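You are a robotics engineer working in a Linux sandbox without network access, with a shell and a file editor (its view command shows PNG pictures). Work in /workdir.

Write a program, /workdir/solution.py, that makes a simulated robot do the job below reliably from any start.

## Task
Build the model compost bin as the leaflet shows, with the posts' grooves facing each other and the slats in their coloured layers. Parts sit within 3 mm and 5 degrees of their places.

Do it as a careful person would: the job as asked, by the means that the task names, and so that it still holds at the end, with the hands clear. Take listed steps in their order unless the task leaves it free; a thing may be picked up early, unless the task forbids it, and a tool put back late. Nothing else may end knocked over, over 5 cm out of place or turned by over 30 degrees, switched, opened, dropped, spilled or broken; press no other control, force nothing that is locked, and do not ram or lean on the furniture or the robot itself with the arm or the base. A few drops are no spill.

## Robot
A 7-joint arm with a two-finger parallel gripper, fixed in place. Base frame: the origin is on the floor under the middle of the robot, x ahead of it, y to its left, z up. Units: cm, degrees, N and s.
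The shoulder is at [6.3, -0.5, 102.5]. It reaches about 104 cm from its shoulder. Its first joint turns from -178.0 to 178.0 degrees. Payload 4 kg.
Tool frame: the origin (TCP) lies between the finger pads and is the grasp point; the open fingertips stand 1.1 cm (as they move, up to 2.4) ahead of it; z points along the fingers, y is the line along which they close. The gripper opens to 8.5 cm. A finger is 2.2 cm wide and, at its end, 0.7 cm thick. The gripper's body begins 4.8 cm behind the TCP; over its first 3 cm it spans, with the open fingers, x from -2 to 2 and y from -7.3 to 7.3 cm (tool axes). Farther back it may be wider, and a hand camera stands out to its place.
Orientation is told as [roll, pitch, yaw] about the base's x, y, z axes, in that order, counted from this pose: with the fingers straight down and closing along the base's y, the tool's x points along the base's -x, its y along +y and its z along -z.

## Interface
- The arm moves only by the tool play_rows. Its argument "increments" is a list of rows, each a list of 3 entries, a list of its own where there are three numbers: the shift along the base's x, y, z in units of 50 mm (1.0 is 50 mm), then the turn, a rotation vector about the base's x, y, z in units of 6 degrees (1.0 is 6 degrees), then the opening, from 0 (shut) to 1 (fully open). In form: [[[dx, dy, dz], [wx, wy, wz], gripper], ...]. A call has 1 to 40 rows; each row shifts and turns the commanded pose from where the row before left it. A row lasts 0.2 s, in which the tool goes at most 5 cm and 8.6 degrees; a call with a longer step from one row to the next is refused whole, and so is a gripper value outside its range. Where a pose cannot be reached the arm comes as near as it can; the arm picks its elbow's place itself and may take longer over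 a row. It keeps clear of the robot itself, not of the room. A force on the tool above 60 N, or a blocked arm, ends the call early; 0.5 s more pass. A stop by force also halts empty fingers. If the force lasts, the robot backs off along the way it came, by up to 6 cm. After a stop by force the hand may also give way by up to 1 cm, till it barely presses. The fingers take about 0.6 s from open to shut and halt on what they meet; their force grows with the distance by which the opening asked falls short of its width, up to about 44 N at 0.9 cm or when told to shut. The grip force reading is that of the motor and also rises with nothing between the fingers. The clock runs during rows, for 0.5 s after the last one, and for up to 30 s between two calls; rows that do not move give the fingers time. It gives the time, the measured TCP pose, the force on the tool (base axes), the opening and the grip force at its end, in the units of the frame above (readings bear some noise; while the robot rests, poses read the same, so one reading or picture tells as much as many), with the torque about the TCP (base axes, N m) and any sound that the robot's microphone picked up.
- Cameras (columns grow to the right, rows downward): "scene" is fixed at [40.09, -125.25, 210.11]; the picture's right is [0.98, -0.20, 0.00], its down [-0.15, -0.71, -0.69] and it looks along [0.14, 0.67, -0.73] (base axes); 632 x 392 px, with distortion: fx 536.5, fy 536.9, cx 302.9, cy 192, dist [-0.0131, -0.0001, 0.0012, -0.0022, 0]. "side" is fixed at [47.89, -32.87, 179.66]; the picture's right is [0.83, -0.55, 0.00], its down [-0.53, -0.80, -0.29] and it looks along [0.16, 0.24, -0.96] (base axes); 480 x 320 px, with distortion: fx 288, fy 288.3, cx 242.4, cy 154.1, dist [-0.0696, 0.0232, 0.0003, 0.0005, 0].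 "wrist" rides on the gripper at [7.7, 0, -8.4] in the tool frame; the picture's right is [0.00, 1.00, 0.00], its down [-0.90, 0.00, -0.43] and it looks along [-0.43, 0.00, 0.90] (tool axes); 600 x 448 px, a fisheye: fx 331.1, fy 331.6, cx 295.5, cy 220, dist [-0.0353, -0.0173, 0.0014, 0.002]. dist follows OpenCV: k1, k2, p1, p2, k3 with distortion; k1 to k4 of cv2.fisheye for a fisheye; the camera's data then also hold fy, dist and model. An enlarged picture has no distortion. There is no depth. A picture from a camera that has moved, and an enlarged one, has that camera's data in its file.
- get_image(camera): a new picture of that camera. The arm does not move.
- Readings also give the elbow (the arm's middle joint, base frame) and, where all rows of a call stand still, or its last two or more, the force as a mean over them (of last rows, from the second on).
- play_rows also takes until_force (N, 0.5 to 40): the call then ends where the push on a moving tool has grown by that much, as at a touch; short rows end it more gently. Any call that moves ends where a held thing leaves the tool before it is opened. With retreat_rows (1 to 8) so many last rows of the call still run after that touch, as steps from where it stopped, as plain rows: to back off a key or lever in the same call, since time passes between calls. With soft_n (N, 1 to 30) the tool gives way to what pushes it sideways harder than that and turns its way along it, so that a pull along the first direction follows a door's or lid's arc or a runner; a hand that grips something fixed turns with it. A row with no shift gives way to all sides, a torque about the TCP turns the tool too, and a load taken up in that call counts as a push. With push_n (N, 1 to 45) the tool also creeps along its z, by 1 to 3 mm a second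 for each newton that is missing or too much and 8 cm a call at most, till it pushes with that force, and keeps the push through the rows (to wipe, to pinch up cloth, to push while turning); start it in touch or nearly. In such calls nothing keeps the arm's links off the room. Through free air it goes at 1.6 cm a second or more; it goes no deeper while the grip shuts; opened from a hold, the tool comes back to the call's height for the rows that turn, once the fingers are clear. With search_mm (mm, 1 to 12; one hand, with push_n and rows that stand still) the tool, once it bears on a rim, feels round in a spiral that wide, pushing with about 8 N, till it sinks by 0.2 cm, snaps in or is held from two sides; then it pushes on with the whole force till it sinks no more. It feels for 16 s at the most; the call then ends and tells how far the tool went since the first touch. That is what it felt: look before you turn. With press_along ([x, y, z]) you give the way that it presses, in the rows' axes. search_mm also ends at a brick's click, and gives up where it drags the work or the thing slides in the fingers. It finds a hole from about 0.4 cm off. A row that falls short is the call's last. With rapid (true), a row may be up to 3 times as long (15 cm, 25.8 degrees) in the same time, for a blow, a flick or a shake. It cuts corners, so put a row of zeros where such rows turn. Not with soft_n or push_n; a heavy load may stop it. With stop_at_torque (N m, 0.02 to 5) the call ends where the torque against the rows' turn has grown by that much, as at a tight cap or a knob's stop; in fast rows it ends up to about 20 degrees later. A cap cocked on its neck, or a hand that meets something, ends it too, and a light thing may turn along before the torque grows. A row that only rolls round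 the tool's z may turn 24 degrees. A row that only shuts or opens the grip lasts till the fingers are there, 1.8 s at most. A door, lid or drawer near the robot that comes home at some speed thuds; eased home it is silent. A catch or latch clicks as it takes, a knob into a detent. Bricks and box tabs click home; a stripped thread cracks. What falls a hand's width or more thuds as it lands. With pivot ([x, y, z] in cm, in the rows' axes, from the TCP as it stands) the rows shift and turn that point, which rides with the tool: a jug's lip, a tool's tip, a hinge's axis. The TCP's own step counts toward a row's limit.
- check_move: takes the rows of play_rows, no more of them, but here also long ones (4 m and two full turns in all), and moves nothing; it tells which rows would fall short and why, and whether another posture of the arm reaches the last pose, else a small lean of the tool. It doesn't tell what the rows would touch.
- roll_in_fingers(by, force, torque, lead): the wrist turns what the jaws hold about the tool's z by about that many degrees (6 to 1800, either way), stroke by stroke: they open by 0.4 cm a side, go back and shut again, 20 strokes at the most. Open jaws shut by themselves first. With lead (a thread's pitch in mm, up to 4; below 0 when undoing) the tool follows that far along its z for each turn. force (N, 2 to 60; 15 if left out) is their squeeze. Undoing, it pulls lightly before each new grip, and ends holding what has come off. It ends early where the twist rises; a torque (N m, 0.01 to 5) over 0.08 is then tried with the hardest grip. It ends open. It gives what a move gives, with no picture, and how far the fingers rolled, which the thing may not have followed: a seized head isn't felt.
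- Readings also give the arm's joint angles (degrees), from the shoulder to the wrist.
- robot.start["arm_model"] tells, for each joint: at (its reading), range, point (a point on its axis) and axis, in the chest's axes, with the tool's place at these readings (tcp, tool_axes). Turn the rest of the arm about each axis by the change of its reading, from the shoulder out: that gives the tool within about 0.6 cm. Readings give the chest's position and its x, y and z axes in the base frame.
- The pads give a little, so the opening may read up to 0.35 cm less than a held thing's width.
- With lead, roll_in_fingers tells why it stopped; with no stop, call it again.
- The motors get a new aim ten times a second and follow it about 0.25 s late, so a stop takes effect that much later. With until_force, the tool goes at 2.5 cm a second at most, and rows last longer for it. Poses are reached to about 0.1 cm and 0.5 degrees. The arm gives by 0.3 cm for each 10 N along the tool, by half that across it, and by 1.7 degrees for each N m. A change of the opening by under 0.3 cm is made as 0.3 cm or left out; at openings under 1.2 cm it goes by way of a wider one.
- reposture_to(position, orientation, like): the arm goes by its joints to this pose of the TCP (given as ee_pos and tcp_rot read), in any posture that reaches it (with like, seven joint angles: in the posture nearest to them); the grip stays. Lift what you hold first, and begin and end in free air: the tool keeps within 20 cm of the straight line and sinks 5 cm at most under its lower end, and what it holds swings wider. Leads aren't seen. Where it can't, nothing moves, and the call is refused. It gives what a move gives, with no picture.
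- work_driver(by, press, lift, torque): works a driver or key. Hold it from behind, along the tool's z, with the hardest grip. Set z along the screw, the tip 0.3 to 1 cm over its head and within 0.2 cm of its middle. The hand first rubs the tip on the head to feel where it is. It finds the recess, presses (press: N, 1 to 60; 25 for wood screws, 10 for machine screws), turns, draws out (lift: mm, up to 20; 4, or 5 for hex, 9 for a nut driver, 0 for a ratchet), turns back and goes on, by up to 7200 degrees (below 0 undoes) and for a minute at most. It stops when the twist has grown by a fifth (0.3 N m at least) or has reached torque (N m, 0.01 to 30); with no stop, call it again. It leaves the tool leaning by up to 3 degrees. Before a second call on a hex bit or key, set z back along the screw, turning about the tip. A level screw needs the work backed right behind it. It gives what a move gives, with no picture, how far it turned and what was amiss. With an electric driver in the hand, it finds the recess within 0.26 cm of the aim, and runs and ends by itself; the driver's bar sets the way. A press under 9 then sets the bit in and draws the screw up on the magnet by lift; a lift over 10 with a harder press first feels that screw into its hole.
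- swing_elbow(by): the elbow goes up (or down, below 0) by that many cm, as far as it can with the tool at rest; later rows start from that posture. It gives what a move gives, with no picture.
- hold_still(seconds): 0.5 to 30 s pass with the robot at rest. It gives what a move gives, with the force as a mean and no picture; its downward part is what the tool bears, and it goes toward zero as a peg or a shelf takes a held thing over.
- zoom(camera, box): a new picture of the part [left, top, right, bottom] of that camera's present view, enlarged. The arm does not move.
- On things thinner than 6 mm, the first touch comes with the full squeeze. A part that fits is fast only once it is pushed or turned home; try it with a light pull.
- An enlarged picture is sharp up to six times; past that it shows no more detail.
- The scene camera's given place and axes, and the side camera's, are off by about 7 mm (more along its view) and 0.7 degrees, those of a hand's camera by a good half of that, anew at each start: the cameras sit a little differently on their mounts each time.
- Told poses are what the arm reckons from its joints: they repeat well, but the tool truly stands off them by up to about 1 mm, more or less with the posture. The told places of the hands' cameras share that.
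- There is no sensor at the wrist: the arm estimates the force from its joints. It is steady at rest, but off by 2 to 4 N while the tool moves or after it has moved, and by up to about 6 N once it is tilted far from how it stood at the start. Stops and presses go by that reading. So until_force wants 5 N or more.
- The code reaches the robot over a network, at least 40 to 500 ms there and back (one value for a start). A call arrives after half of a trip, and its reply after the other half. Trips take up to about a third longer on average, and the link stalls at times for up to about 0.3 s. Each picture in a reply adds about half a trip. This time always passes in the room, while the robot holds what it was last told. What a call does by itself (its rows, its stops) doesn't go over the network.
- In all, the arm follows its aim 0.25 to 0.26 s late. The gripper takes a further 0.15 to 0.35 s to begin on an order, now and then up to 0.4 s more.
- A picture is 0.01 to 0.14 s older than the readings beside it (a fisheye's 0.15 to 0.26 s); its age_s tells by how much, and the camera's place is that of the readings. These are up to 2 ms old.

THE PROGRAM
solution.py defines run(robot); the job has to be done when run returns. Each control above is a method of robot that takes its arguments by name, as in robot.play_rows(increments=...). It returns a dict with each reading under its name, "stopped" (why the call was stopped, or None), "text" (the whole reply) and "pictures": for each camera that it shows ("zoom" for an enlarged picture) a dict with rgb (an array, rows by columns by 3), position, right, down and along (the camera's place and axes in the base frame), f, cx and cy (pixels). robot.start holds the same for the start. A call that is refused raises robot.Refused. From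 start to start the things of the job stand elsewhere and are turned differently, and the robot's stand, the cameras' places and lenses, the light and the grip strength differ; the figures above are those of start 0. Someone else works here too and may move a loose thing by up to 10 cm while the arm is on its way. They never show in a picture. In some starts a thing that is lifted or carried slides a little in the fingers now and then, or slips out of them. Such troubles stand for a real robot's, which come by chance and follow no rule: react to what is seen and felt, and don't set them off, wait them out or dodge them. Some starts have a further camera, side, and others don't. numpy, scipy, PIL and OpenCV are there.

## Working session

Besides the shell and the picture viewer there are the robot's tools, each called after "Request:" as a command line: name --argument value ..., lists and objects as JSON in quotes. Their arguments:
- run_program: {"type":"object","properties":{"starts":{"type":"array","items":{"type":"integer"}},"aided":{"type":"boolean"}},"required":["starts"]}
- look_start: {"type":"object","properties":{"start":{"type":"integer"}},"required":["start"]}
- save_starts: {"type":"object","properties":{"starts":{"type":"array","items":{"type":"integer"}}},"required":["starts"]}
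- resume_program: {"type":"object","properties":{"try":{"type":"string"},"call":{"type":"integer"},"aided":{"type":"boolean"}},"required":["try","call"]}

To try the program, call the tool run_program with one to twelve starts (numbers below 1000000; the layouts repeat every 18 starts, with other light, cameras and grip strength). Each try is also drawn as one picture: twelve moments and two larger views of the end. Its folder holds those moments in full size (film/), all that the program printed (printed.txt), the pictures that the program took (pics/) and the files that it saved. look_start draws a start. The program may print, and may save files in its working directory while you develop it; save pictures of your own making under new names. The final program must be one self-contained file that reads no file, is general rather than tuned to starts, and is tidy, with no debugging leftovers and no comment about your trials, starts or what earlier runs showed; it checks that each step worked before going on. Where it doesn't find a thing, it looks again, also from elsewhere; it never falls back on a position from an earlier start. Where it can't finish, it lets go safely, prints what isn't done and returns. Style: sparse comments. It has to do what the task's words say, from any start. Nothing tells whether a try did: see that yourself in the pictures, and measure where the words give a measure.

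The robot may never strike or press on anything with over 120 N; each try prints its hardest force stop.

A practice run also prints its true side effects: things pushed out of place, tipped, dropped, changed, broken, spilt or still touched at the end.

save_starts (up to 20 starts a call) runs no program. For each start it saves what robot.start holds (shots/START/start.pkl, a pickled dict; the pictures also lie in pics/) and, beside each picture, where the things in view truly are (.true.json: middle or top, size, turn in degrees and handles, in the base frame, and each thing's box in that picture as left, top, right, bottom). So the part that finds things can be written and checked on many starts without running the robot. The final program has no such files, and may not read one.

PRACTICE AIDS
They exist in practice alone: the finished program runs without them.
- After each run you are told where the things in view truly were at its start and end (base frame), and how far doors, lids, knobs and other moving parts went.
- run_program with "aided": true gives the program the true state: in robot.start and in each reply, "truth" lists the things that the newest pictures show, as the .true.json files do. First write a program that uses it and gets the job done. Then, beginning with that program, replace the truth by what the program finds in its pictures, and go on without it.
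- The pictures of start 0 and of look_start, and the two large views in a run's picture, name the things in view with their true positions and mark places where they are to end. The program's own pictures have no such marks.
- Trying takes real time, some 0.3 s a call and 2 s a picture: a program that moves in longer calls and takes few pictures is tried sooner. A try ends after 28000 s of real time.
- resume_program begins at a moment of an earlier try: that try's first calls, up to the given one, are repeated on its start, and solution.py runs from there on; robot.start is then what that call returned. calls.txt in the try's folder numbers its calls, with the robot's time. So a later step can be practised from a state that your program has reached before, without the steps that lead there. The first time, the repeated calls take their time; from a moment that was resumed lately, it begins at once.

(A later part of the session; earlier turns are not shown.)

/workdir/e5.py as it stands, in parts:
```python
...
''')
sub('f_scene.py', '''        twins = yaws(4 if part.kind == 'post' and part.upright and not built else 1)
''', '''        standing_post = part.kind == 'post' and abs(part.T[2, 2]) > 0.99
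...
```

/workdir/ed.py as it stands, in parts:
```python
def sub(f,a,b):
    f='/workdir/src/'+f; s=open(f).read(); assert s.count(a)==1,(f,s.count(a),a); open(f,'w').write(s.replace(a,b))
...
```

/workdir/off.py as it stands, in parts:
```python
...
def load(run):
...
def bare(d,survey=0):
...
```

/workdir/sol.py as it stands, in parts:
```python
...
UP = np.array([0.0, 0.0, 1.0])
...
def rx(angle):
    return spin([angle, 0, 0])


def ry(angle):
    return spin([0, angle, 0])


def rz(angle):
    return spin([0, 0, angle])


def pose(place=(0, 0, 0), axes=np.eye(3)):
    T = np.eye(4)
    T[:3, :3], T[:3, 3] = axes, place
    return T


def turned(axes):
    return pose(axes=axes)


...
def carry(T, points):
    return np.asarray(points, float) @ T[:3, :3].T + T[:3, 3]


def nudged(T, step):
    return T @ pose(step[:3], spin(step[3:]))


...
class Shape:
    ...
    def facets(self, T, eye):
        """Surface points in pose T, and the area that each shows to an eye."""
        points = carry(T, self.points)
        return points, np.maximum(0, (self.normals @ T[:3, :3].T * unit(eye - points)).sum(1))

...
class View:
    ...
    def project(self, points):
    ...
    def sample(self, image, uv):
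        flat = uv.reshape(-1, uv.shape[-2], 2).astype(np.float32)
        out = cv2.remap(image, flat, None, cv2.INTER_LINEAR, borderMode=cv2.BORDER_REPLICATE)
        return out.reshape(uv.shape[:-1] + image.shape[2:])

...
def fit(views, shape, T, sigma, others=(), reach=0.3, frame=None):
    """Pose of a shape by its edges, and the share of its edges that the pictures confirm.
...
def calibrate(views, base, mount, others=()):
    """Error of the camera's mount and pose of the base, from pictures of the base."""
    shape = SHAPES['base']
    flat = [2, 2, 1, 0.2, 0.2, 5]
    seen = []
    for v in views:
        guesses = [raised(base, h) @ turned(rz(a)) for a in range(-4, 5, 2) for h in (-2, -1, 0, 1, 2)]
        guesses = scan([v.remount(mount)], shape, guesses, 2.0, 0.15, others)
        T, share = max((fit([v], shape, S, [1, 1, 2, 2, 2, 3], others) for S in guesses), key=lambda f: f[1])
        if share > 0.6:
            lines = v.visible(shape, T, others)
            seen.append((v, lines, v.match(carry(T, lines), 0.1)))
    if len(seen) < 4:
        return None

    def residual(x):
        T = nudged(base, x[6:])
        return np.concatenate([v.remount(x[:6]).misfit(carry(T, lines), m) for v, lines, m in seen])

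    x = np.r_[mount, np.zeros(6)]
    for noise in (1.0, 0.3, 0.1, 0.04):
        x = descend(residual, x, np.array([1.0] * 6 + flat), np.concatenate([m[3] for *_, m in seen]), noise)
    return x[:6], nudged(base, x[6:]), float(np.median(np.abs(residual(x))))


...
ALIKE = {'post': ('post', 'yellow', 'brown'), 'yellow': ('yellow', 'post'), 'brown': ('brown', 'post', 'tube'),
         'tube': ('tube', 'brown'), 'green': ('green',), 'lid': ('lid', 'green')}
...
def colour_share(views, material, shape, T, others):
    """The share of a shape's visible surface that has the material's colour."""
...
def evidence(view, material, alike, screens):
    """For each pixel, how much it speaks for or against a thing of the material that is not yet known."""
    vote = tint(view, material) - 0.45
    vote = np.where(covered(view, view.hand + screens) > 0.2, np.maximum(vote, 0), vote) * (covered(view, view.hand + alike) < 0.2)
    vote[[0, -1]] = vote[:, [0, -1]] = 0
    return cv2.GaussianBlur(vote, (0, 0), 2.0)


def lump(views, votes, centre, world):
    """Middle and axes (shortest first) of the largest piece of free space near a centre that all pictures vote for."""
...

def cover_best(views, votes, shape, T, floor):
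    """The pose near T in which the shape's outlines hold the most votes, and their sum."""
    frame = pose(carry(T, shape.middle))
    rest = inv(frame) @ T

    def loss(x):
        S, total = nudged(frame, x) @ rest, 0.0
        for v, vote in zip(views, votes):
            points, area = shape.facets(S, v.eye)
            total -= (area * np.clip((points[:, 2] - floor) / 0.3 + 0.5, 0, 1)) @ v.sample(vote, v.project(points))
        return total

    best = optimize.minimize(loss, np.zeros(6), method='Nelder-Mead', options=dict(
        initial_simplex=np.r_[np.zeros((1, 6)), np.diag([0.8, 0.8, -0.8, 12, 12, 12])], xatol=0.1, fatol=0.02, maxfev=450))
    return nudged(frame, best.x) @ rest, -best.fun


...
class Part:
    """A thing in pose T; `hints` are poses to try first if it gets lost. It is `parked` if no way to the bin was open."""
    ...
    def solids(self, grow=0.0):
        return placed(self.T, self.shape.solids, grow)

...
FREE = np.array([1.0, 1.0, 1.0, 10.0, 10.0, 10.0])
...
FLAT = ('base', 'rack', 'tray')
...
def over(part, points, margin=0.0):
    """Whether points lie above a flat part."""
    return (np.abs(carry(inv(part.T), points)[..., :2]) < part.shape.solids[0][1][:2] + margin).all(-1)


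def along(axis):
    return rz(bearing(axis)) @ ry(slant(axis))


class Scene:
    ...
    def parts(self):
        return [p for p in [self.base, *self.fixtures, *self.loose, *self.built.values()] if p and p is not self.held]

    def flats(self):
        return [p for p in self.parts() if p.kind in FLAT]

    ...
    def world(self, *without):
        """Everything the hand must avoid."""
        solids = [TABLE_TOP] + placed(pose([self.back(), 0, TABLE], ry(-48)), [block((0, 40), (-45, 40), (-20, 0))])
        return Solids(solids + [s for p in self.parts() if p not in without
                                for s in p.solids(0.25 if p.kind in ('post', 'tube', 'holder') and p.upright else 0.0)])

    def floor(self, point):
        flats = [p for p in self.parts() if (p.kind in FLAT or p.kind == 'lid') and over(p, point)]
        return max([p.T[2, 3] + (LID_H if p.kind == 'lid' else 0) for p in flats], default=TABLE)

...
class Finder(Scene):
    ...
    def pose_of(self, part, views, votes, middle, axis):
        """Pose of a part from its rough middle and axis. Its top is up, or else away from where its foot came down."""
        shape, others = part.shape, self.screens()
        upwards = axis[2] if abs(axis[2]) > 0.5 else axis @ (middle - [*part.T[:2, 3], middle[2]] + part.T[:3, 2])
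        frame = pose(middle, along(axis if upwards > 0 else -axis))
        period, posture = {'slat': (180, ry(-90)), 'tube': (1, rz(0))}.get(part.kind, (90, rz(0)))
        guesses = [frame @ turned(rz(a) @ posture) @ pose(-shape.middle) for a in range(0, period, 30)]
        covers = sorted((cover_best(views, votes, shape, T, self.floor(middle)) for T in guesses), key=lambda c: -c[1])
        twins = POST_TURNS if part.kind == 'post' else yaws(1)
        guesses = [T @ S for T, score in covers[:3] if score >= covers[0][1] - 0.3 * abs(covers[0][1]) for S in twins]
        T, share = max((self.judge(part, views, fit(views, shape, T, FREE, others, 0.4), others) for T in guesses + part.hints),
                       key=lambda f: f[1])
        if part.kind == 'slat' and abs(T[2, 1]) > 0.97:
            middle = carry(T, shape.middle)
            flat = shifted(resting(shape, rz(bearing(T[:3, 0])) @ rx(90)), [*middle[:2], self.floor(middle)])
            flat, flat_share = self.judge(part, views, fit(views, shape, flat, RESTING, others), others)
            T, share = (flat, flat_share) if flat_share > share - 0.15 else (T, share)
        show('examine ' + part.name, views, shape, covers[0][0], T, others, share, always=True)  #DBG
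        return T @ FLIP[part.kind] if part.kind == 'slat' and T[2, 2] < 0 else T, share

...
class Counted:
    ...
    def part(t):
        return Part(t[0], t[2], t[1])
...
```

```bash
cd /workdir; grep -n "^==\|TROUBLE\|keep\|lowered to [1-9]\|!!" runs/020_start49/log.txt | cut -c1-210 | sed -n 6,70p
```

```text
271:== ('tube',) tube [ 52.87 -22.93  81.68] z0 cost 0.0 leans 0 0 w 2.2 [ 0.   0.  12.4] t 387.0 real 522 call 186
300:== ('slat', 1, 0) brown slat [68.52 15.93 76.04] z0 cost 0.9 leans 15 15 w 0.6 [ 1.37 -0.    4.07] t 444.1 real 578 call 218
330:== ('slat', 3, 0) brown slat [63.53 15.93 76.04] z0 cost 1.0 leans 15 15 w 0.6 [-1.37  0.    4.07] t 505.7 real 623 call 248
355:== ('slat', 2, 0) brown slat [48.51 15.94 76.01] z0 cost 1.5 leans -15 -15 w 0.6 [ 1.37 -0.    4.07] t 572.4 real 673 call 278
363:   !! t 594.2 stopped in row 8: the held thing left the tool; the commanded pose is now the measured one ['stopped in row 8: the held thing left the tool; the commanded pose is now the measured one']
364:TROUBLE a part slipped out of the fingers t 594.2 call 287 [48.58 17.34 81.84]
372:   keep brown slat 0.83 gap -0.63 [48.5  16.18 76.39] [0.   1.   0.06] [ 0.01 -0.06  1.  ] 
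373:== ('slat', 2, 0) brown slat [48.5  16.18 76.39] z4 cost 1.0 leans -11 -15 w 0.6 [ 1.37 -0.    3.77] t 618.8 real 701 call 299
392:   !! t 666.9 stopped in row 7: the force on the tool changed by as much as was asked; the commanded pose now lies on the row's line, as far along as the tool got []
394:  lowered to 2.04 (0, 0)
406:  lowered to 1.49 (0, 0)
412:   !! t 699.9 None ['out of reach, approached as far as the arm can: row 3 (row 3: joint 6 at its end (1 is at the shoulder); short by 0.4 cm and 1.0 degrees)']
416:  lowered to 9.38 (1, 0)
429:  lowered to 3.01 (-1, 0)
441:   !! t 748.5 stopped in row 7: the force on the tool changed by as much as was asked; the commanded pose now lies on the row's line, as far along as the tool got []
443:  lowered to 2.21 (0, 0.7)
455:  lowered to 3.04 (0, -0.7)
463:  lowered to 9.40 (2, 0)
474:  lowered to 3.03 (-2, 0)
475:TROUBLE the brown slat does not go in t 808.3 call 406 [57.03  2.93 90.5 ]
476:== rest z90 [48.52 14.34] brown slat [48.53 16.2  76.42] z4 cost 17.6 leans -32 57 w 0.6 [1.73 0.04 2.94] t 812.4 real 909 call 408
483:   !! t 841.3 stopped in row 7: the force on the tool changed by as much as was asked; the commanded pose now lies on the row's line, as far along as the tool got []
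504:   keep brown slat 0.77 gap -0.46 [48.53 15.98 80.77] [ 0. -0.  1.] [-0.02  1.    0.  ] 
505:== ('slat', 2, 0) brown slat [48.53 15.98 80.77] z90 cost 6.6 leans 70 -20 w 0.6 [ 0.99 -0.    4.33] t 882.0 real 964 call 442
533:== ('slat', 0, 0) brown slat [43.5  15.93 76.  ] z0 cost 1.7 leans 10 10 w 0.6 [ 1.75 -0.    4.1 ] t 948.1 real 1016 call 474
557:== ('slat', 3, 1) green slat [58.52 31.6  76.05] z0 cost 0.8 leans 15 15 w 0.6 [-1.37  0.    4.07] t 1009.7 real 1079 call 503
580:== ('slat', 1, 1) green slat [53.49 31.59 76.04] z0 cost 1.0 leans 15 15 w 0.6 [ 1.37 -0.    4.07] t 1068.0 real 1126 call 532
602:== ('slat', 2, 1) green slat [58.52 15.93 76.06] z0 cost 1.1 leans 5 5 w 0.6 [-2.62  0.    3.81] t 1120.9 real 1169 call 558
624:== ('slat', 0, 1) green slat [48.52 31.6  76.05] z0 cost 1.1 leans 5 5 w 0.6 [-2.62  0.    3.81] t 1167.1 real 1209 call 584
645:== ('slat', 3, 2) yellow slat [68.49 31.59 76.06] z0 cost 0.0 leans 0 0 w 0.6 [0.   0.   3.82] t 1219.5 real 1251 call 610
668:== ('slat', 1, 2) yellow slat [63.52 31.62 76.  ] z0 cost 0.0 leans 0 0 w 0.6 [0.   0.   3.82] t 1266.6 real 1293 call 636
676:   !! t 1282.6 stopped in row 8: the held thing left the tool; the commanded pose is now the measured one ['stopped in row 8: the held thing left the tool; the commanded pose is now the measured one']
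677:TROUBLE a part slipped out of the fingers t 1282.6 call 645 [63.63 31.58 81.74]
685:   keep yellow slat 0.74 gap -0.62 [63.59 31.59 75.47] [-0. -1.  0.] [0.65 0.   0.76] 
686:== ('slat', 1, 2) yellow slat [53.5  15.97 76.  ] z0 cost 0.0 leans 0 0 w 0.6 [0.   0.   3.82] t 1312.6 real 1333 call 660
706:== ('slat', 2, 2) yellow slat [43.5  31.63 76.02] z0 cost 0.0 leans 0 0 w 0.6 [0.   0.   3.82] t 1363.3 real 1381 call 684
728:TROUBLE the hand cannot get at the yellow slat t 1411.5 call 708 [50.95  2.87 91.25]
737:   keep yellow slat 0.64 gap -0.62 [63.67 31.38 75.37] [-0. -1.  0.] [0.61 0.   0.79] 
738:TROUBLE the hand cannot get at the yellow slat t 1442.9 call 723 [62.9  16.37 88.73]
747:   keep yellow slat 0.68 gap -0.61 [63.86 31.42 75.22] [ 0. -1. -0.] [ 0.48 -0.    0.88] 
748:TROUBLE the hand cannot get at the yellow slat t 1475.6 call 738 [62.96 16.1  88.74]
757:   keep yellow slat 0.76 gap -0.61 [63.79 31.4  75.2 ] [ 0. -1. -0.] [ 0.51 -0.    0.86] 
758:TROUBLE the hand cannot get at the yellow slat t 1509.7 call 753 [63.14 16.08 88.77]
767:   keep yellow slat 0.77 gap -0.63 [63.79 31.39 75.21] [ 0.   -1.    0.01] [0.51 0.01 0.86] 
768:TROUBLE the hand cannot get at the yellow slat t 1544.2 call 768 [63.07 16.14 88.76]
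777:   keep yellow slat 0.73 gap -0.61 [63.71 31.77 75.27] [ 0.  1. -0.] [0.57 0.   0.82] 
778:TROUBLE the hand cannot get at the yellow slat t 1578.8 call 783 [63.02 16.11 88.83]
```

View /workdir/runs/020_start49/film.png

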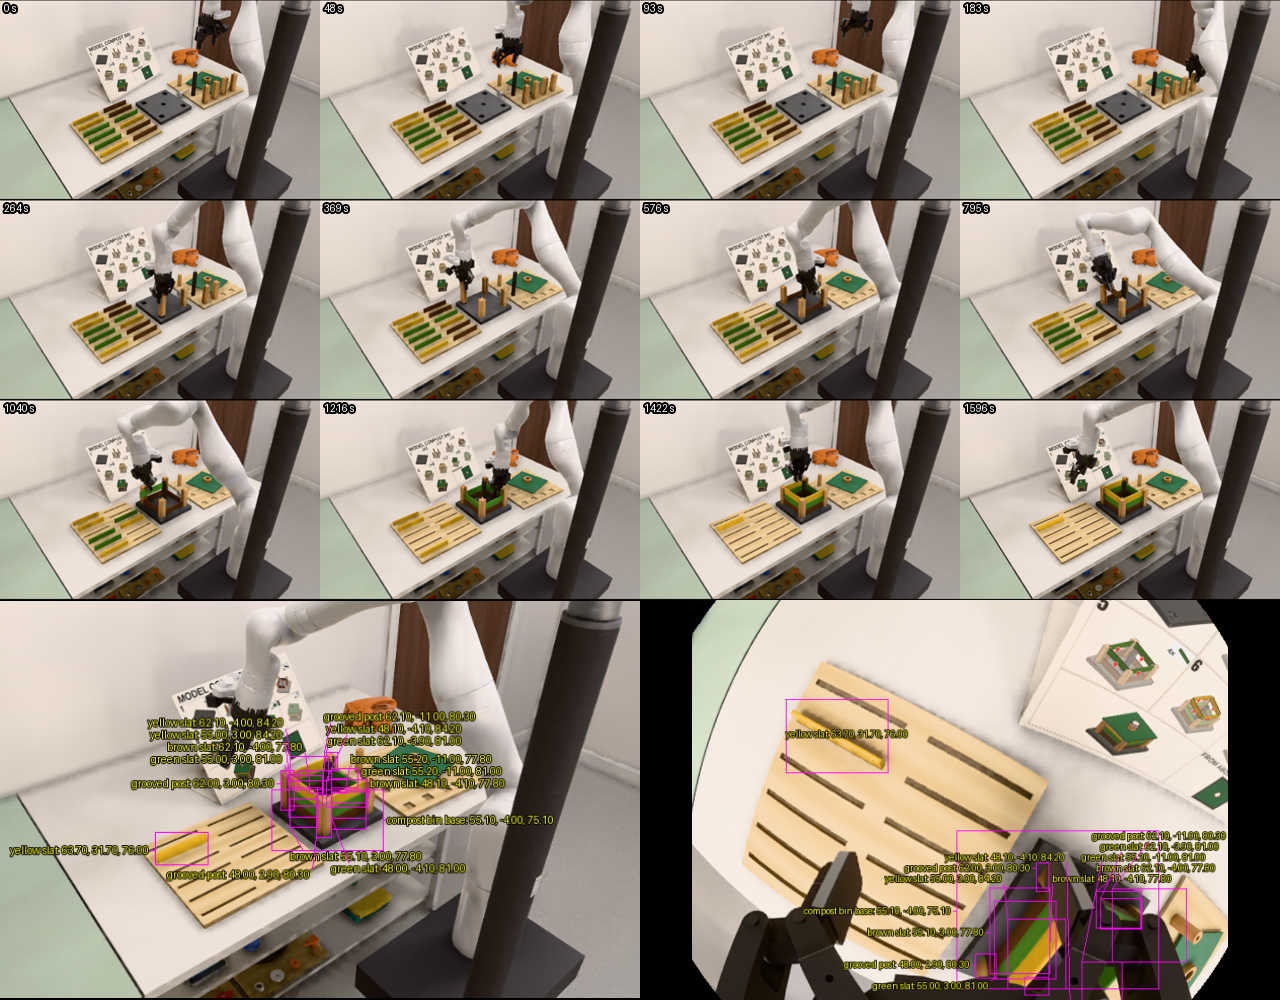

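```bash
cd /workdir && sed -n 677,686p runs/020_start49/log.txt | cut -c1-220; sed -n 728,737p runs/020_start49/log.txt | cut -c1-220; f=$(sed -n 677,686p runs/020_start49/log.txt | grep -o "\[[0-9]*\] examine" | head -1 | tr -dc 0-9); cp runs/020_start49/f$f.jpg view/a.jpg; python -c "
import cv2; im=cv2.imread('view/a.jpg'); print(im.shape); h,w=im.shape[:2]; import numpy as np
cv2.imwrite('view/a.png',np.vstack([im[:,:w//2],im[:,w//2:]]))"
```

```text
TROUBLE a part slipped out of the fingers t 1282.6 call 645 [63.63 31.58 81.74]
   lump yellow slat [63.62 31.62 76.84] shots 135 139 (array([64.  , 31.5 , 76.38]), array([-0., -1.,  0.]))
        colour yellow slat 0.86 edges 0.67
        colour yellow slat 0.86 edges 0.64
        colour yellow slat 0.75 edges 0.74
        colour yellow slat 0.25 edges 0.33
        colour yellow slat 0.76 edges 0.46
  [114] examine yellow slat share 0.74 shot 139 [64.64 31.6  76.68] -90.0 moved [  2.31  -0.01   2.62   0.13 175.39  -0.4 ]
   keep yellow slat 0.74 gap -0.62 [63.59 31.59 75.47] [-0. -1.  0.] [0.65 0.   0.76] 
== ('slat', 1, 2) yellow slat [53.5  15.97 76.  ] z0 cost 0.0 leans 0 0 w 0.6 [0.   0.   3.82] t 1312.6 real 1333 call 660
TROUBLE the hand cannot get at the yellow slat t 1411.5 call 708 [50.95  2.87 91.25]
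   lump yellow slat [63.59 31.59 76.84] shots 150 154 (array([64.  , 31.52, 76.35]), array([-0., -1.,  0.]))
        colour yellow slat 0.87 edges 0.57
        colour yellow slat 0.87 edges 0.55
        colour yellow slat 0.87 edges 0.56
        colour yellow slat 0.88 edges 0.64
        colour yellow slat 0.24 edges 0.30
        colour yellow slat 0.76 edges 0.40
  [126] examine yellow slat share 0.64 shot 154 [62.69 31.38 74.1 ] -90.0 moved [ -1.95  -0.15  -2.17  -0.02 170.92  -0.35]
   keep yellow slat 0.64 gap -0.62 [63.67 31.38 75.37] [-0. -1.  0.] [0.61 0.   0.79] 
(600, 2400, 3)
```

View /workdir/view/a.png

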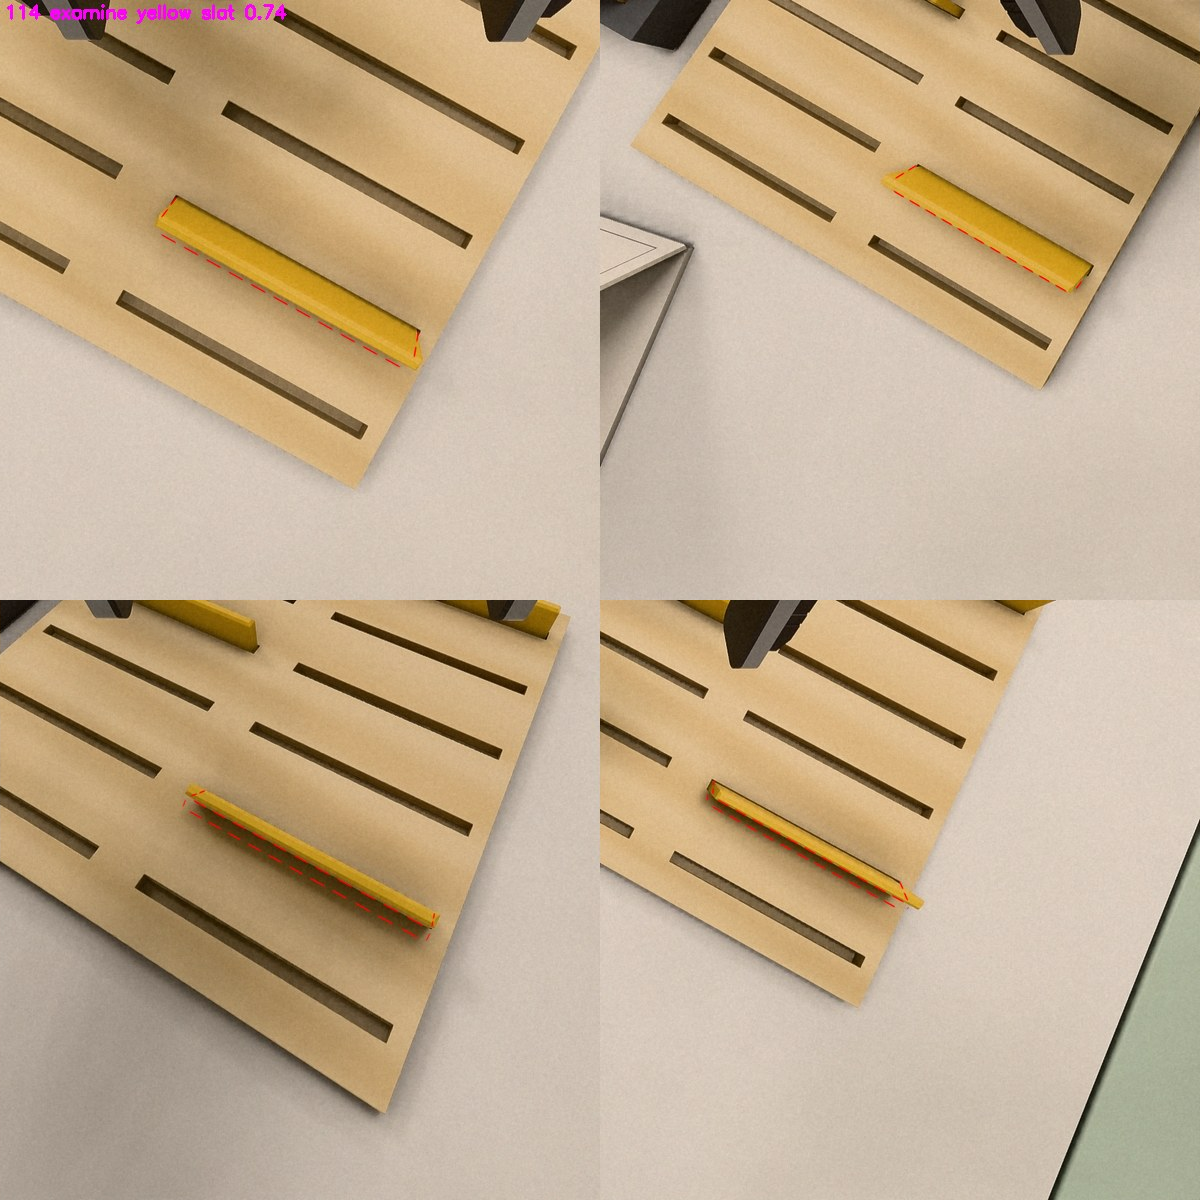

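```bash
cd /workdir && cat > t_a.py <<'EOF'
from off import *
import sys
sol.show=lambda *a,**k:None; sol.log=lambda *a:None
d=load(sys.argv[1]); L=d['lumps'][int(sys.argv[2])]
j=bare(d,L['scene']); part=Part(L['kind'],L['T'],L['colour'])
views=[d['view'](k) for k in L['shots']]
things = [p for p in j.parts() if p.kind not in FLAT + ('lid',)]
alike, screens = ([s for p in things if (p.material in ALIKE[part.material]) == same for s in p.solids(0.15)] for same in (True, False))
votes = [evidence(v, part.material, alike, screens) for v in views]
others=j.screens(); print(d['white'])
if __name__=='__main__':
    h=L['hints'][-1]; print(h)
    for a in (-12,-8,-4,0,4,8,12):
        T=h@pose(0.55*UP,rx(a))@pose(-0.55*UP)
        for reach in (0.4,0.15):
            S,sh=fit(views,part.shape,T,FREE,others,reach)
            print(a,reach,carry(S,part.shape.middle),S[:3,2],'%.2f'%sh,'%.2f'%colour_share(views,part.material,part.shape,S,others))
    ims=[np.clip(128+vo*230,0,255).astype(np.uint8)[::-1,::-1] for vo in votes]
    cv2.imwrite('view/a.png',cv2.resize(np.hstack(ims),None,fx=0.6,fy=0.6))
EOF
python t_a.py 020_start49 2
```

```text
[222.47 209.39 194.67]
[[ 0.   -1.    0.   63.5 ]
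 [ 1.    0.   -0.   31.62]
 [ 0.    0.    1.   74.36]
 [ 0.    0.    0.    1.  ]]
-12 0.4 [63.36 31.82 75.7 ] [-0.17 -0.01  0.99] 0.32 0.59
-12 0.15 [63.27 31.81 75.74] [-0.12  0.01  0.99] 0.34 0.55
-8 0.4 [63.36 31.83 75.67] [-0.17 -0.01  0.99] 0.33 0.59
-8 0.15 [63.52 31.74 75.68] [-0.27  0.02  0.96] 0.33 0.65
-4 0.4 [63.49 31.7  76.08] [0.01 0.   1.  ] 0.47 0.76
-4 0.15 [63.39 31.77 75.83] [-0.08 -0.02  1.  ] 0.32 0.67
0 0.4 [63.49 31.7  76.08] [0.01 0.   1.  ] 0.46 0.76
0 0.15 [63.49 31.7  76.08] [0.01 0.   1.  ] 0.47 0.76
4 0.4 [63.68 31.67 75.64] [0. 0. 1.] 0.38 0.90
4 0.15 [63.75 31.63 75.92] [ 0.01 -0.    1.  ] 0.42 0.90
8 0.4 [63.75 31.61 76.01] [0.24 0.01 0.97] 0.79 0.98
8 0.15 [63.75 31.63 75.91] [ 0.11 -0.    0.99] 0.53 0.91
12 0.4 [63.75 31.61 76.01] [0.24 0.01 0.97] 0.80 0.98
12 0.15 [63.75 31.61 76.01] [0.24 0.01 0.97] 0.80 0.98
```

View /workdir/view/a.png

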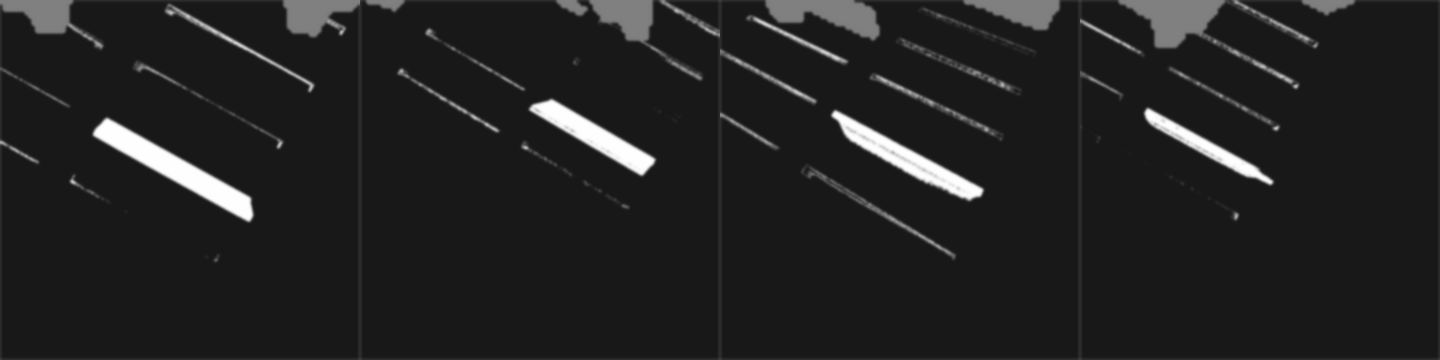

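```bash
cd /workdir && cat > t_b.py <<'EOF'
from t_a import *
middle,axes=lump(views,votes,L['centre'],j.world()); axis=axes[2]; shape=part.shape
frame = pose(middle, along(axis))
for a in range(0,180,30):
    T=frame @ turned(rz(a) @ ry(-90)) @ pose(-shape.middle)
    C,sc=cover_best(views,votes,shape,T,j.floor(middle))
    out=[]
    for reach in (0.4,0.2):
        S,sh=fit(views,shape,C,FREE,others,reach)
        out+= [carry(S,shape.middle),S[:3,2],'%.2f %.2f'%(sh,colour_share(views,part.material,shape,S,others))]
    print(a,'%.1f'%sc,carry(C,shape.middle),C[:3,2],'|',*out)
EOF
python t_b.py 020_start49 2; python t_b.py 020_start49 3
```

```text
[222.47 209.39 194.67]
0 35.8 [63.46 31.61 75.18] [ 0.71 -0.    0.7 ] | [63.54 31.46 75.3 ] [ 0.66 -0.04  0.75] 0.67 0.86 [63.57 31.64 74.94] [ 0.63 -0.    0.78] 0.65 0.89
30 33.4 [64.65 31.58 75.01] [-0.91  0.    0.42] | [64.64 31.57 74.83] [-0.92  0.    0.39] 0.87 0.91 [64.66 31.61 74.95] [-0.95  0.    0.33] 0.75 0.91
60 33.4 [64.64 31.6  75.01] [-0.9   0.    0.43] | [64.63 31.58 74.81] [-0.91  0.    0.4 ] 0.79 0.90 [64.63 31.58 74.8 ] [-0.91  0.    0.41] 0.77 0.89
90 33.3 [64.62 31.68 75.03] [-0.89  0.    0.46] | [64.59 31.61 74.75] [-0.89  0.    0.46] 0.92 0.88 [64.59 31.61 74.75] [-0.89  0.    0.46] 0.92 0.88
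120 35.7 [63.46 31.7  75.16] [-0.75  0.   -0.66] | [63.59 31.59 75.47] [-0.65 -0.   -0.76] 0.74 0.75 [63.61 31.7  75.13] [-0.62  0.05 -0.79] 0.56 0.89
150 35.8 [63.46 31.6  75.18] [-0.71  0.   -0.7 ] | [63.55 31.47 75.27] [-0.66  0.04 -0.75] 0.64 0.86 [63.57 31.64 74.93] [-0.62  0.   -0.78] 0.62 0.89
[222.47 209.39 194.67]
0 36.1 [63.47 31.53 75.18] [0.72 0.   0.69] | [63.6  31.46 75.16] [ 0.64 -0.05  0.77] 0.55 0.87 [63.64 31.42 74.85] [ 0.59 -0.01  0.81] 0.64 0.91
30 33.5 [64.68 31.49 75.  ] [-0.91 -0.    0.4 ] | [64.69 31.52 74.94] [-0.95  0.    0.31] 0.75 0.91 [64.64 31.53 74.79] [-0.92  0.    0.4 ] 0.96 0.88
60 33.5 [64.7  31.53 74.98] [-0.93  0.    0.37] | [64.7  31.4  75.01] [-0.97  0.    0.26] 0.94 0.85 [64.7  31.4  75.01] [-0.96  0.    0.26] 0.95 0.85
90 33.5 [64.71 31.55 74.98] [-0.93 -0.    0.37] | [64.71 31.4  75.01] [-0.97  0.    0.26] 0.94 0.85 [64.65 31.52 74.8 ] [-0.92  0.    0.4 ] 0.94 0.89
120 36.1 [63.47 31.61 75.16] [-0.75 -0.   -0.66] | [63.59 31.47 75.16] [-0.65  0.05 -0.76] 0.56 0.87 [63.67 31.63 75.36] [-0.61 -0.   -0.79] 0.65 0.88
150 36.1 [63.47 31.53 75.17] [-0.73 -0.   -0.68] | [63.6  31.47 75.17] [-0.64  0.05 -0.77] 0.57 0.87 [63.64 31.42 74.85] [-0.59  0.01 -0.81] 0.64 0.91
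```

```bash
cd /workdir && cat > t_b.py <<'EOF'
from t_a import *
middle,axes=lump(views,votes,L['centre'],j.world()); axis=axes[2]; shape=part.shape
print(j.floor(middle),[(p.kind,p.T[:3,3]) for p in j.flats()])
h=L['hints'][-1]
T,sh=fit(views,shape,h@pose(0.55*UP,rx(12))@pose(-0.55*UP),FREE,others,0.4)
C,sc=cover_best(views,votes,shape,T,j.floor(middle))
for S in (T,C):
    out=[]
    for v, vote in zip(views, votes):
        points, area = shape.facets(S, v.eye); w=area * np.clip((points[:, 2] - j.floor(middle)) / 0.3 + 0.5, 0, 1)
        out.append((w.sum(), w @ v.sample(vote, v.project(points))))
    print(carry(S,shape.middle),S[:3,2],np.array(out).T,np.array(out)[:,1].sum())
EOF
python t_b.py 020_start49 2
```

```text
[222.47 209.39 194.67]
75.23611612873577 [('base', array([55.05, -4.06, 76.24])), ('rack', array([56.02, 23.77, 75.24])), ('tray', array([ 55.16, -34.59,  75.24]))]
[63.75 31.61 76.01] [0.24 0.01 0.97] [[19.43 22.23  8.62  9.4 ]
 [ 9.87 10.54  4.4   4.62]] 29.421744264249035
[63.46 31.59 75.18] [ 0.72 -0.    0.7 ] [[22.98 22.53 17.36 17.91]
 [10.76 11.46  7.65  5.95]] 35.829355880903904
```

```bash
cd /workdir && (python t_ex.py 017_start3 017_start4 017_start5 017_start7 017_start8 017_start13 019_start6 019_start16 019_start15 > view/ex_before.txt 2>&1 &) ; cp sol.py sol_before.py; sleep 5; cat > e7.py <<'EOF'
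from ed import *
sub('c_detect.py', '''def cover_best(views, votes, shape, T, floor):
    """The pose near T in which the shape's outlines hold the most votes, and their sum."""
''', '''def cover_best(views, votes, shape, T, floor, penalty):
    """The pose near T in which the shape's outlines hold the most votes, and their sum."""
''')
sub('c_detect.py', '''        S, total = nudged(frame, x) @ rest, 0.0
''', '''        S = nudged(frame, x) @ rest
        total = 40 * penalty(S)
''')
sub('f_scene.py', '''        shape, others = part.shape, self.screens()
        upwards =''', '''        shape, others = part.shape, self.screens()

        def wedged(T):
            """By how much a slat would sit deeper in a board than a slot allows at its lean."""
            points = carry(T, shape.skin)
            depth = max((p.T[2, 3] - points[over(p, points, -0.4), 2]).max(initial=0) for p in self.flats())
            return max(0.0, depth * abs(T[2, 1]) - 0.25) if part.kind == 'slat' else 0.0

        upwards =''')
sub('f_scene.py', '''cover_best(views, votes, shape, T, self.floor(middle)) for T''', '''cover_best(views, votes, shape, T, self.floor(middle), wedged) for T''')
sub('f_scene.py', '''                       key=lambda f: f[1])
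        if part.kind == 'slat' and abs(T[2, 1]) > 0.97:''', '''                       key=lambda f: f[1] - wedged(f[0]))
        if part.kind == 'slat' and abs(T[2, 1]) > 0.97:''')
EOF
python e7.py; python build.py --lib; cat > t_ex2.py <<'EOF'
# re-run the examine step of unaided runs
from off import *
import sys
sol.log=lambda *a:None; sol.show=lambda *a,**k:None
for run in sys.argv[1:]:
    d=load(run)
    for n,L in enumerate(d['lumps'] or []):
        j=bare(d,L['scene'])
        part=Part(L['kind'],L['T'],L['colour']); part.hints=[]
        views=[d['view'](k) for k in L['shots']]
        things = [p for p in j.parts() if p.kind not in FLAT + ('lid',)]
        alike, screens = ([s for p in things if (p.material in ALIKE[part.material]) == same for s in p.solids(0.15)] for same in (True, False))
        votes = [evidence(v, part.material, alike, screens) for v in views]
        found = lump(views, votes, L['centre'], j.world())
        if not found: print(run,n,'none'); continue
        T,share=j.pose_of(part,views,votes,found[0],found[1][0 if part.kind=='lid' else 2])
        print(run,n,part.name,'share %.2f'%share,carry(T,part.shape.middle),T[:3,0],T[:3,2],flush=True)
EOF
python t_ex2.py 020_start49 020_start42; grep -n "^==\|TROUBLE\|keep\|lowered to [1-9]" runs/020_start42/log.txt | cut -c1-170 | sed -n 1,200p | grep -v "z0 cost [01]\.[0-9] "
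```

```text
2200 lines
020_start49 0 brown slat share 0.83 [48.5  16.18 76.39] [0.   1.   0.06] [ 0.01 -0.06  1.  ]
020_start49 1 brown slat share 0.77 [48.53 15.98 80.77] [ 0. -0.  1.] [-0.02  1.    0.  ]
020_start49 2 yellow slat share 0.80 [63.75 31.61 76.01] [-0.   -1.    0.01] [0.24 0.01 0.97]
020_start49 3 yellow slat share 0.81 [63.76 31.6  75.98] [-0.   -1.    0.01] [0.25 0.01 0.97]
020_start49 4 yellow slat share 0.75 [63.76 31.58 76.02] [ 0.    1.   -0.01] [0.25 0.01 0.97]
020_start49 5 yellow slat share 0.80 [63.75 31.61 76.01] [ 0.  1. -0.] [0.24 0.   0.97]
020_start49 6 yellow slat share 0.77 [63.73 31.6  75.99] [ 0.    1.   -0.01] [0.25 0.01 0.97]
020_start49 7 yellow slat share 0.81 [63.74 31.61 75.98] [ 0.  1. -0.] [0.25 0.   0.97]
020_start42 0 brown slat share 0.84 [62.98 -0.2  75.59] [ 0.09 -1.    0.01] [-0.01  0.01  1.  ]
020_start42 1 brown slat share 0.44 [42.37 -5.83 77.5 ] [-0.08  1.    0.05] [-0.28 -0.07  0.96]
020_start42 2 brown slat share 0.81 [48.77 16.28 76.31] [0.02 1.   0.06] [ 0.25 -0.07  0.97]
020_start42 3 brown slat share 0.70 [48.77 16.28 76.31] [0.02 1.   0.06] [ 0.26 -0.06  0.96]
020_start42 4 brown slat share 0.64 [63.38 16.82 76.43] [0.   1.   0.05] [ 0.02 -0.05  1.  ]
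020_start42 5 green slat share 0.84 [68.5  15.95 76.03] [ 0.    1.   -0.01] [-0.02  0.01  1.  ]
020_start42 6 yellow slat share 0.81 [54.61 16.04 75.51] [-0. -1. -0.] [-1.  0.  0.]
020_start42 7 green slat share 0.78 [63.45 15.95 76.01] [-0. -1.  0.] [-0.03  0.    1.  ]
020_start42 8 brown slat share 0.88 [49.58 16.35 75.5 ] [-0.01 -1.    0.  ] [ 1.   -0.01  0.  ]
020_start42 9 brown slat share 0.83 [49.   17.   75.51] [0.25 0.97 0.  ] [-0.97  0.25  0.  ]
020_start42 10 brown slat share 0.74 [43.41 15.94 80.72] [ 0. -0.  1.] [-0.03  1.    0.  ]
020_start42 11 yellow slat share 0.68 [53.41 15.91 80.7 ] [0. 0. 1.] [ 0. -1.  0.]
020_start42 12 yellow slat share 0.71 [66.2  -8.79 74.28] [ 1.    0.08 -0.  ] [-0.08  1.    0.  ]
020_start42 13 yellow slat share 0.87 [66.22 -8.76 74.36] [ 1.    0.08 -0.  ] [-0.08  1.    0.  ]
020_start42 14 yellow slat share 0.72 [52.93 17.85 75.54] [0. 1. 0.] [-1.  0.  0.]
020_start42 15 yellow slat share 0.77 [42.07 -4.92 84.22] [-0.09  1.    0.  ] [ 0. -0.  1.]
020_start42 16 yellow slat share 0.72 [52.92 17.85 75.55] [0. 1. 0.] [ 1. -0.  0.]
020_start42 17 yellow slat share 0.77 [53.86 15.99 80.69] [0.08 0.01 1.  ] [-0.01 -1.    0.01]
020_start42 18 yellow slat share 0.87 [48.8   1.59 84.25] [ 1.    0.1  -0.01] [ 0.01 -0.    1.  ]
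157:   keep thermometer 0.76 gap -0.01 [ 61.28 -20.13  76.38] [-0.23 -0.   -0.97] [-0.97 -0.    0.23] 
310:TROUBLE a part slipped out of the fingers t 470.9 call 220 [62.56  1.18 92.45]
319:   keep brown slat 0.84 gap -0.07 [62.98 -0.2  75.59] [ 0.09 -1.    0.01] [-0.01  0.01  1.  ] 
357:== ('slat', 3, 0) brown slat [62.98 -0.2  75.59] z1 cost 0.8 leans 15 15 w 0.6 [ 1.37 -0.    3.77] t 555.3 real 631 call 263
388:   keep brown slat 0.82 gap -1.11 [42.18 -6.45 77.78] [ 0.09 -1.   -0.01] [ 0.01 -0.01  1.  ] 
402:TROUBLE a part slipped out of the fingers t 661.0 call 313 [48.6  17.27 81.95]
410:   keep brown slat 0.48 gap -0.63 [48.56 16.14 75.61] [0.03 1.   0.03] [ 0.69 -0.04  0.72] 
424:   keep brown slat 0.54 gap -0.63 [48.47 16.23 75.85] [0.02 1.   0.06] [ 0.72 -0.05  0.69] 
445:  lowered to 3.10 (0, 0)
456:  lowered to 3.10 (0, 0)
470:  lowered to 2.75 (1, 0)
481:  lowered to 3.11 (-1, 0)
495:  lowered to 3.09 (0, 0.7)
508:  lowered to 3.10 (0, -0.7)
519:  lowered to 6.29 (2, 0)
530:  lowered to 5.29 (-2, 0)
531:TROUBLE the brown slat does not go in t 1025.3 call 492 [42.3  -7.08 91.71]
532:== rest z0 [63.54 16.16] brown slat [43.49 15.95 75.96] z0 cost 10.9 leans 40 39 w 0.6 [1.44 0.02 4.12] t 1029.4 real 1064 call 494
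551:   keep brown slat 0.64 gap -0.63 [63.38 16.82 76.43] [0.   1.   0.06] [ 0.02 -0.06  1.  ] 
552:== ('slat', 2, 0) brown slat [63.38 16.82 76.43] z3 cost 1.2 leans -12 -15 w 0.6 [ 1.37 -0.    3.77] t 1092.5 real 1146 call 522
591:== ('slat', 3, 0) brown slat [42.18 -6.45 77.78] z1 cost 4.3 leans 11 10 w 0.6 [ 1.75 -0.    4.4 ] t 1179.3 real 1244 call 553
615:== rest z0 [68.52 16.23] green slat [48.42 31.67 76.04] z0 cost 2.2 leans 0 0 w 0.6 [0.   0.   3.82] t 1264.6 real 1321 call 582
642:   keep green slat 0.84 gap -0.49 [68.5  15.95 76.03] [ 0.    1.   -0.01] [-0.02  0.01  1.  ] 
643:== rest z0 [63.54 16.16] yellow slat [53.42 16.01 76.  ] z0 cost 3.0 leans 0 0 w 0.6 [0.   0.   3.82] t 1341.0 real 1392 call 613
654:TROUBLE the fingers missed the yellow slat t 1387.1 call 622 [53.32 16.2  83.26]
662:   keep yellow slat 0.81 gap -0.05 [54.61 16.04 75.51] [-0. -1. -0.] [-1.  0.  0.] 
663:== rest z0 [63.54 16.16] green slat [53.38 31.66 76.03] z0 cost 3.0 leans 0 0 w 0.6 [0.   0.   3.82] t 1412.4 real 1452 call 634
690:   keep green slat 0.78 gap -0.48 [63.45 15.95 76.01] [-0. -1.  0.] [-0.03  0.    1.  ] 
691:TROUBLE the hand cannot get at the brown slat t 1502.0 call 666 [58.73  1.19 91.71]
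701:   keep brown slat 0.88 gap -0.07 [49.58 16.35 75.5 ] [-0.01 -1.    0.  ] [ 1.   -0.01  0.  ] 
702:== rest z90 [43.53 14.26] brown slat [49.58 16.35 75.5 ] z90 cost 23.6 leans 60 -30 w 3.2 [-2.02 -1.97  1.6 ] t 1546.0 real 1559 call 678
712:TROUBLE a part slipped out of the fingers t 1579.5 call 688 [49.61 18.33 80.92]
722:   keep brown slat 0.83 gap -0.05 [49.   17.   75.51] [0.25 0.97 0.  ] [-0.97  0.25  0.  ] 
723:== rest z90 [43.48 17.46] brown slat [49.   17.   75.51] z90 cost 23.7 leans 55 -35 w 3.2 [ 1.91 -2.09  1.6 ] t 1604.7 real 1600 call 700
745:   keep brown slat 0.74 gap -0.50 [43.41 15.94 80.72] [ 0. -0.  1.] [-0.03  1.    0.  ] 
746:== ('slat', 0, 0) brown slat [43.41 15.94 80.72] z90 cost 6.8 leans 70 -20 w 0.6 [ 0.99 -0.    4.33] t 1671.2 real 1640 call 730
779:== ('slat', 3, 1) green slat [68.5  15.95 76.03] z1 cost 0.8 leans 15 15 w 0.6 [-1.37  0.    4.07] t 1738.1 real 1687 call 760
835:== ('slat', 0, 1) green slat [63.45 15.95 76.01] z2 cost 1.3 leans 10 10 w 0.6 [ 1.75 -0.    4.1 ] t 1835.8 real 1762 call 810
888:== rest z90 [53.51 17.63] yellow slat [54.61 16.04 75.51] z90 cost 21.1 leans 60 -30 w 3.2 [-2.02  1.97  1.6 ] t 1935.2 real 1841 call 863
915:   keep yellow slat 0.68 gap -0.52 [53.41 15.91 80.7 ] [0. 0. 1.] [ 0. -1.  0.] 
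916:== ('slat', 1, 2) yellow slat [53.41 15.91 80.7 ] z90 cost 4.8 leans 60 -30 w 0.6 [ 0.71 -0.   -0.43] t 2001.3 real 1886 call 899
924:TROUBLE a part slipped out of the fingers t 2031.0 call 909 [65.96  0.98 82.32]
936:   keep yellow slat 0.87 gap 0.05 [66.22 -8.76 74.36] [ 1.    0.08 -0.  ] [-0.08  1.    0.  ] 
937:== rest z90 [54.59 17.76] yellow slat [66.22 -8.76 74.36] z90 cost 32.9 leans 0 0 w 3.2 [ 0.   -2.18  1.6 ] t 2076.2 real 1937 call 936
957:   keep yellow slat 0.88 gap -0.15 [52.97 17.85 75.58] [0. 1. 0.] [-0.99  0.    0.1 ] 
984:   keep yellow slat 1.00 gap -1.11 [42.11 -5.41 84.25] [-0.09  1.    0.  ] [0.01 0.   1.  ] 
1051:TROUBLE the hand cannot get at the yellow slat t 2473.8 call 1078 [ 42.64 -10.61  91.3 ]
1061:   keep yellow slat 0.72 gap -0.01 [52.92 17.85 75.55] [0. 1. 0.] [ 1. -0.  0.] 
1062:== rest z90 [53.56 14.43] yellow slat [52.92 17.85 75.55] z90 cost 20.8 leans 60 -30 w 3.2 [2.02 1.97 1.6 ] t 2527.6 real 2517 call 1090
1088:   keep yellow slat 0.77 gap -0.54 [53.86 15.99 80.69] [0.08 0.01 1.  ] [-0.01 -1.    0.01] 
1089:== ('slat', 2, 2) yellow slat [53.86 15.99 80.69] z90 cost 5.9 leans 55 -35 w 0.6 [ 0.81 -0.   -0.36] t 2589.7 real 2558 call 1123
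1125:   keep yellow slat 0.89 gap -0.68 [48.36  1.54 84.25] [ 1.    0.1  -0.01] [0.01 0.   1.  ] 
1150:== ('thermometer',) thermometer [ 61.28 -20.13  76.38] z76 cost 8.9 leans -15 72 w 3.6 [-1.18  0.32  1.7 ] t 2707.3 real 2662 call 1183
```

```bash
cd /workdir && sed -n 374,389p runs/020_start42/log.txt | cut -c1-200; echo ...; sed -n 643,655p runs/020_start42/log.txt | cut -c1-220; echo ...;  sed -n 970,985p runs/020_start42/log.txt | cut -c1-200; echo ...; sed -n 1110,1127p runs/020_start42/log.txt | cut -c1-200; cat view/ex_before.txt | wc -l
```

```text
    h 1.15 [ 0.05 -0.06 -0.04  0.19 -0.07  0.32] [1.9 0.2 2.4] [0.03, 0.19, 0.09]
    h -0.25 [ 0.09 -0.01  0.23 -0.   -0.19  0.29] [ 1.2 -0.2  8.5] [-0.23, 0.1, 0.04]
  lowered to -0.08 (0, 0)
        colour brown slat 0.93 edges 0.81
        colour brown slat 0.93 edges 0.83
  [042] refit brown slat share 0.83 shot 62 [42.22 -6.44 76.25] -84.4 moved [ 0.07 -0.46  0.02 -0.12 -0.04  0.31]
   lump brown slat [42.21 -6.44 77.83] shots 62 65 (array([42.24, -5.81, 78.07]), array([-0.05,  0.99,  0.14]))
        colour brown slat 0.67 edges 0.44
        colour brown slat 0.64 edges 0.58
        colour brown slat 0.71 edges 0.36
        colour brown slat 0.94 edges 0.82
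        colour brown slat 0.00 edges 0.00
        colour brown slat 0.94 edges 0.81
  [043] examine brown slat share 0.82 shot 65 [42.16 -6.43 76.18] -84.6 moved [  0.35  -1.06  -2.26 177.13  15.83  22.85]
   keep brown slat 0.82 gap -1.11 [42.18 -6.45 77.78] [ 0.09 -1.   -0.01] [ 0.01 -0.01  1.  ] 
== ('slat', 3, 0) brown slat [48.42 16.01 76.  ] z0 cost 1.5 leans 15 15 w 0.6 [ 1.37 -0.    4.07] t 635.1 real 691 call 304
...
== rest z0 [63.54 16.16] yellow slat [53.42 16.01 76.  ] z0 cost 3.0 leans 0 0 w 0.6 [0.   0.   3.82] t 1341.0 real 1392 call 613
        colour yellow slat 0.84 edges 0.39
        colour yellow slat 0.83 edges 0.53
  [096] refit yellow slat share 0.53 shot 136 [53.27 16.18 74.4 ] 90.0 moved [-0.15  0.17  0.01 -0.02 -0.02  0.02]
        colour yellow slat 0.83 edges 0.53
        colour yellow slat 0.00 edges 0.52
        colour yellow slat 0.45 edges 0.28
        colour yellow slat 0.01 edges 0.26
        colour yellow slat 0.60 edges 0.39
  [097] refit yellow slat share 0.53 shot 136 [53.27 16.18 74.4 ] 90.0 moved [-0.15  0.17  0.   -0.01 -0.02  0.03]
  closed 0.0 18.1 [0.  0.2 0.8] [ 0.07  0.04 -0.01 -0.08  0.11  0.27]
TROUBLE the fingers missed the yellow slat t 1387.1 call 622 [53.32 16.2  83.26]
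   lump yellow slat [53.27 16.18 76.83] shots 136 139 (array([54.72, 16.14, 77.26]), array([-0.  , -1.  , -0.01]))
...
    h 1.15 [ 0.   -0.01 -0.03 -0.15 -0.11 -0.21] [0.9 0.3 0.6] [-0.14, -0.21, 0.05]
    h -0.25 [ 0.08  0.04  0.16  0.17 -0.28 -0.21] [-0.3  0.7  4.9] [0.16, -0.22, -0.25]
  lowered to -0.06 (0, 0)
        colour yellow slat 0.90 edges 0.67
        colour yellow slat 0.90 edges 0.70
  [158] refit yellow slat share 0.70 shot 214 [42.13 -5.39 82.69] 95.1 moved [ 0.02  0.55  0.05 -0.02 -0.01 -0.08]
   lump yellow slat [42.13 -5.39 77.83] shots 214 217 (array([41.96, -5.42, 83.86]), array([-0.08,  1.  ,  0.04]))
        colour yellow slat 0.58 edges 0.51
        colour yellow slat 0.58 edges 0.53
        colour yellow slat 0.87 edges 0.77
        colour yellow slat 0.87 edges 1.00
        colour yellow slat 0.00 edges 0.00
        colour yellow slat 0.88 edges 0.46
  [159] examine yellow slat share 1.00 shot 217 [42.09 -5.41 82.65] 95.2 moved [   0.88    0.04   -1.45   14.1  -149.08    0.38]
   keep yellow slat 1.00 gap -1.11 [42.11 -5.41 84.25] [-0.09  1.    0.  ] [0.01 0.   1.  ] 
== ('slat', 1, 2) yellow slat [63.45 31.68 75.96] z0 cost 0.1 leans 0 0 w 0.6 [0.   0.   3.82] t 2227.9 real 2158 call 998
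...
  [187] refit yellow slat share 0.60 shot 248 [47.87  1.5  86.02] 5.3 moved [-0.6  -0.    0.19 -0.01  0.03  0.25]
        colour yellow slat 0.88 edges 0.69
        colour yellow slat 0.87 edges 0.60
        colour yellow slat 0.89 edges 0.60
        colour yellow slat 0.50 edges 0.43
        colour yellow slat 0.79 edges 0.33
  [188] refit yellow slat share 0.69 shot 248 [48.46  1.54 85.86] 5.3 moved [-0.    0.04  0.03 -0.06  0.1   0.26]
   lump yellow slat [47.86  1.5  77.83] shots 248 251 (array([48.07,  1.5 , 84.29]), array([-0.99, -0.1 ,  0.02]))
        colour yellow slat 0.89 edges 0.74
        colour yellow slat 0.89 edges 0.84
        colour yellow slat 0.88 edges 0.89
        colour yellow slat 0.92 edges 0.74
        colour yellow slat 0.01 edges 0.14
        colour yellow slat 0.91 edges 0.88
  [189] examine yellow slat share 0.89 shot 251 [48.35  1.54 82.65] 5.5 moved [  0.52   0.12  -3.13 176.17  16.57  -0.58]
   keep yellow slat 0.89 gap -0.68 [48.36  1.54 84.25] [ 1.    0.1  -0.01] [0.01 0.   1.  ] 
  adopted ('slat', 2, 2) 0.12 [-0.12  0.04  0.01 -0.02  0.35  0.45]
== ('lid',) lid [ 61.31 -38.26  76.81] z0 cost 0.1 leans -0 0 w 4.4 [0.   0.   3.33] t 2652.3 real 2610 call 1157
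57
```

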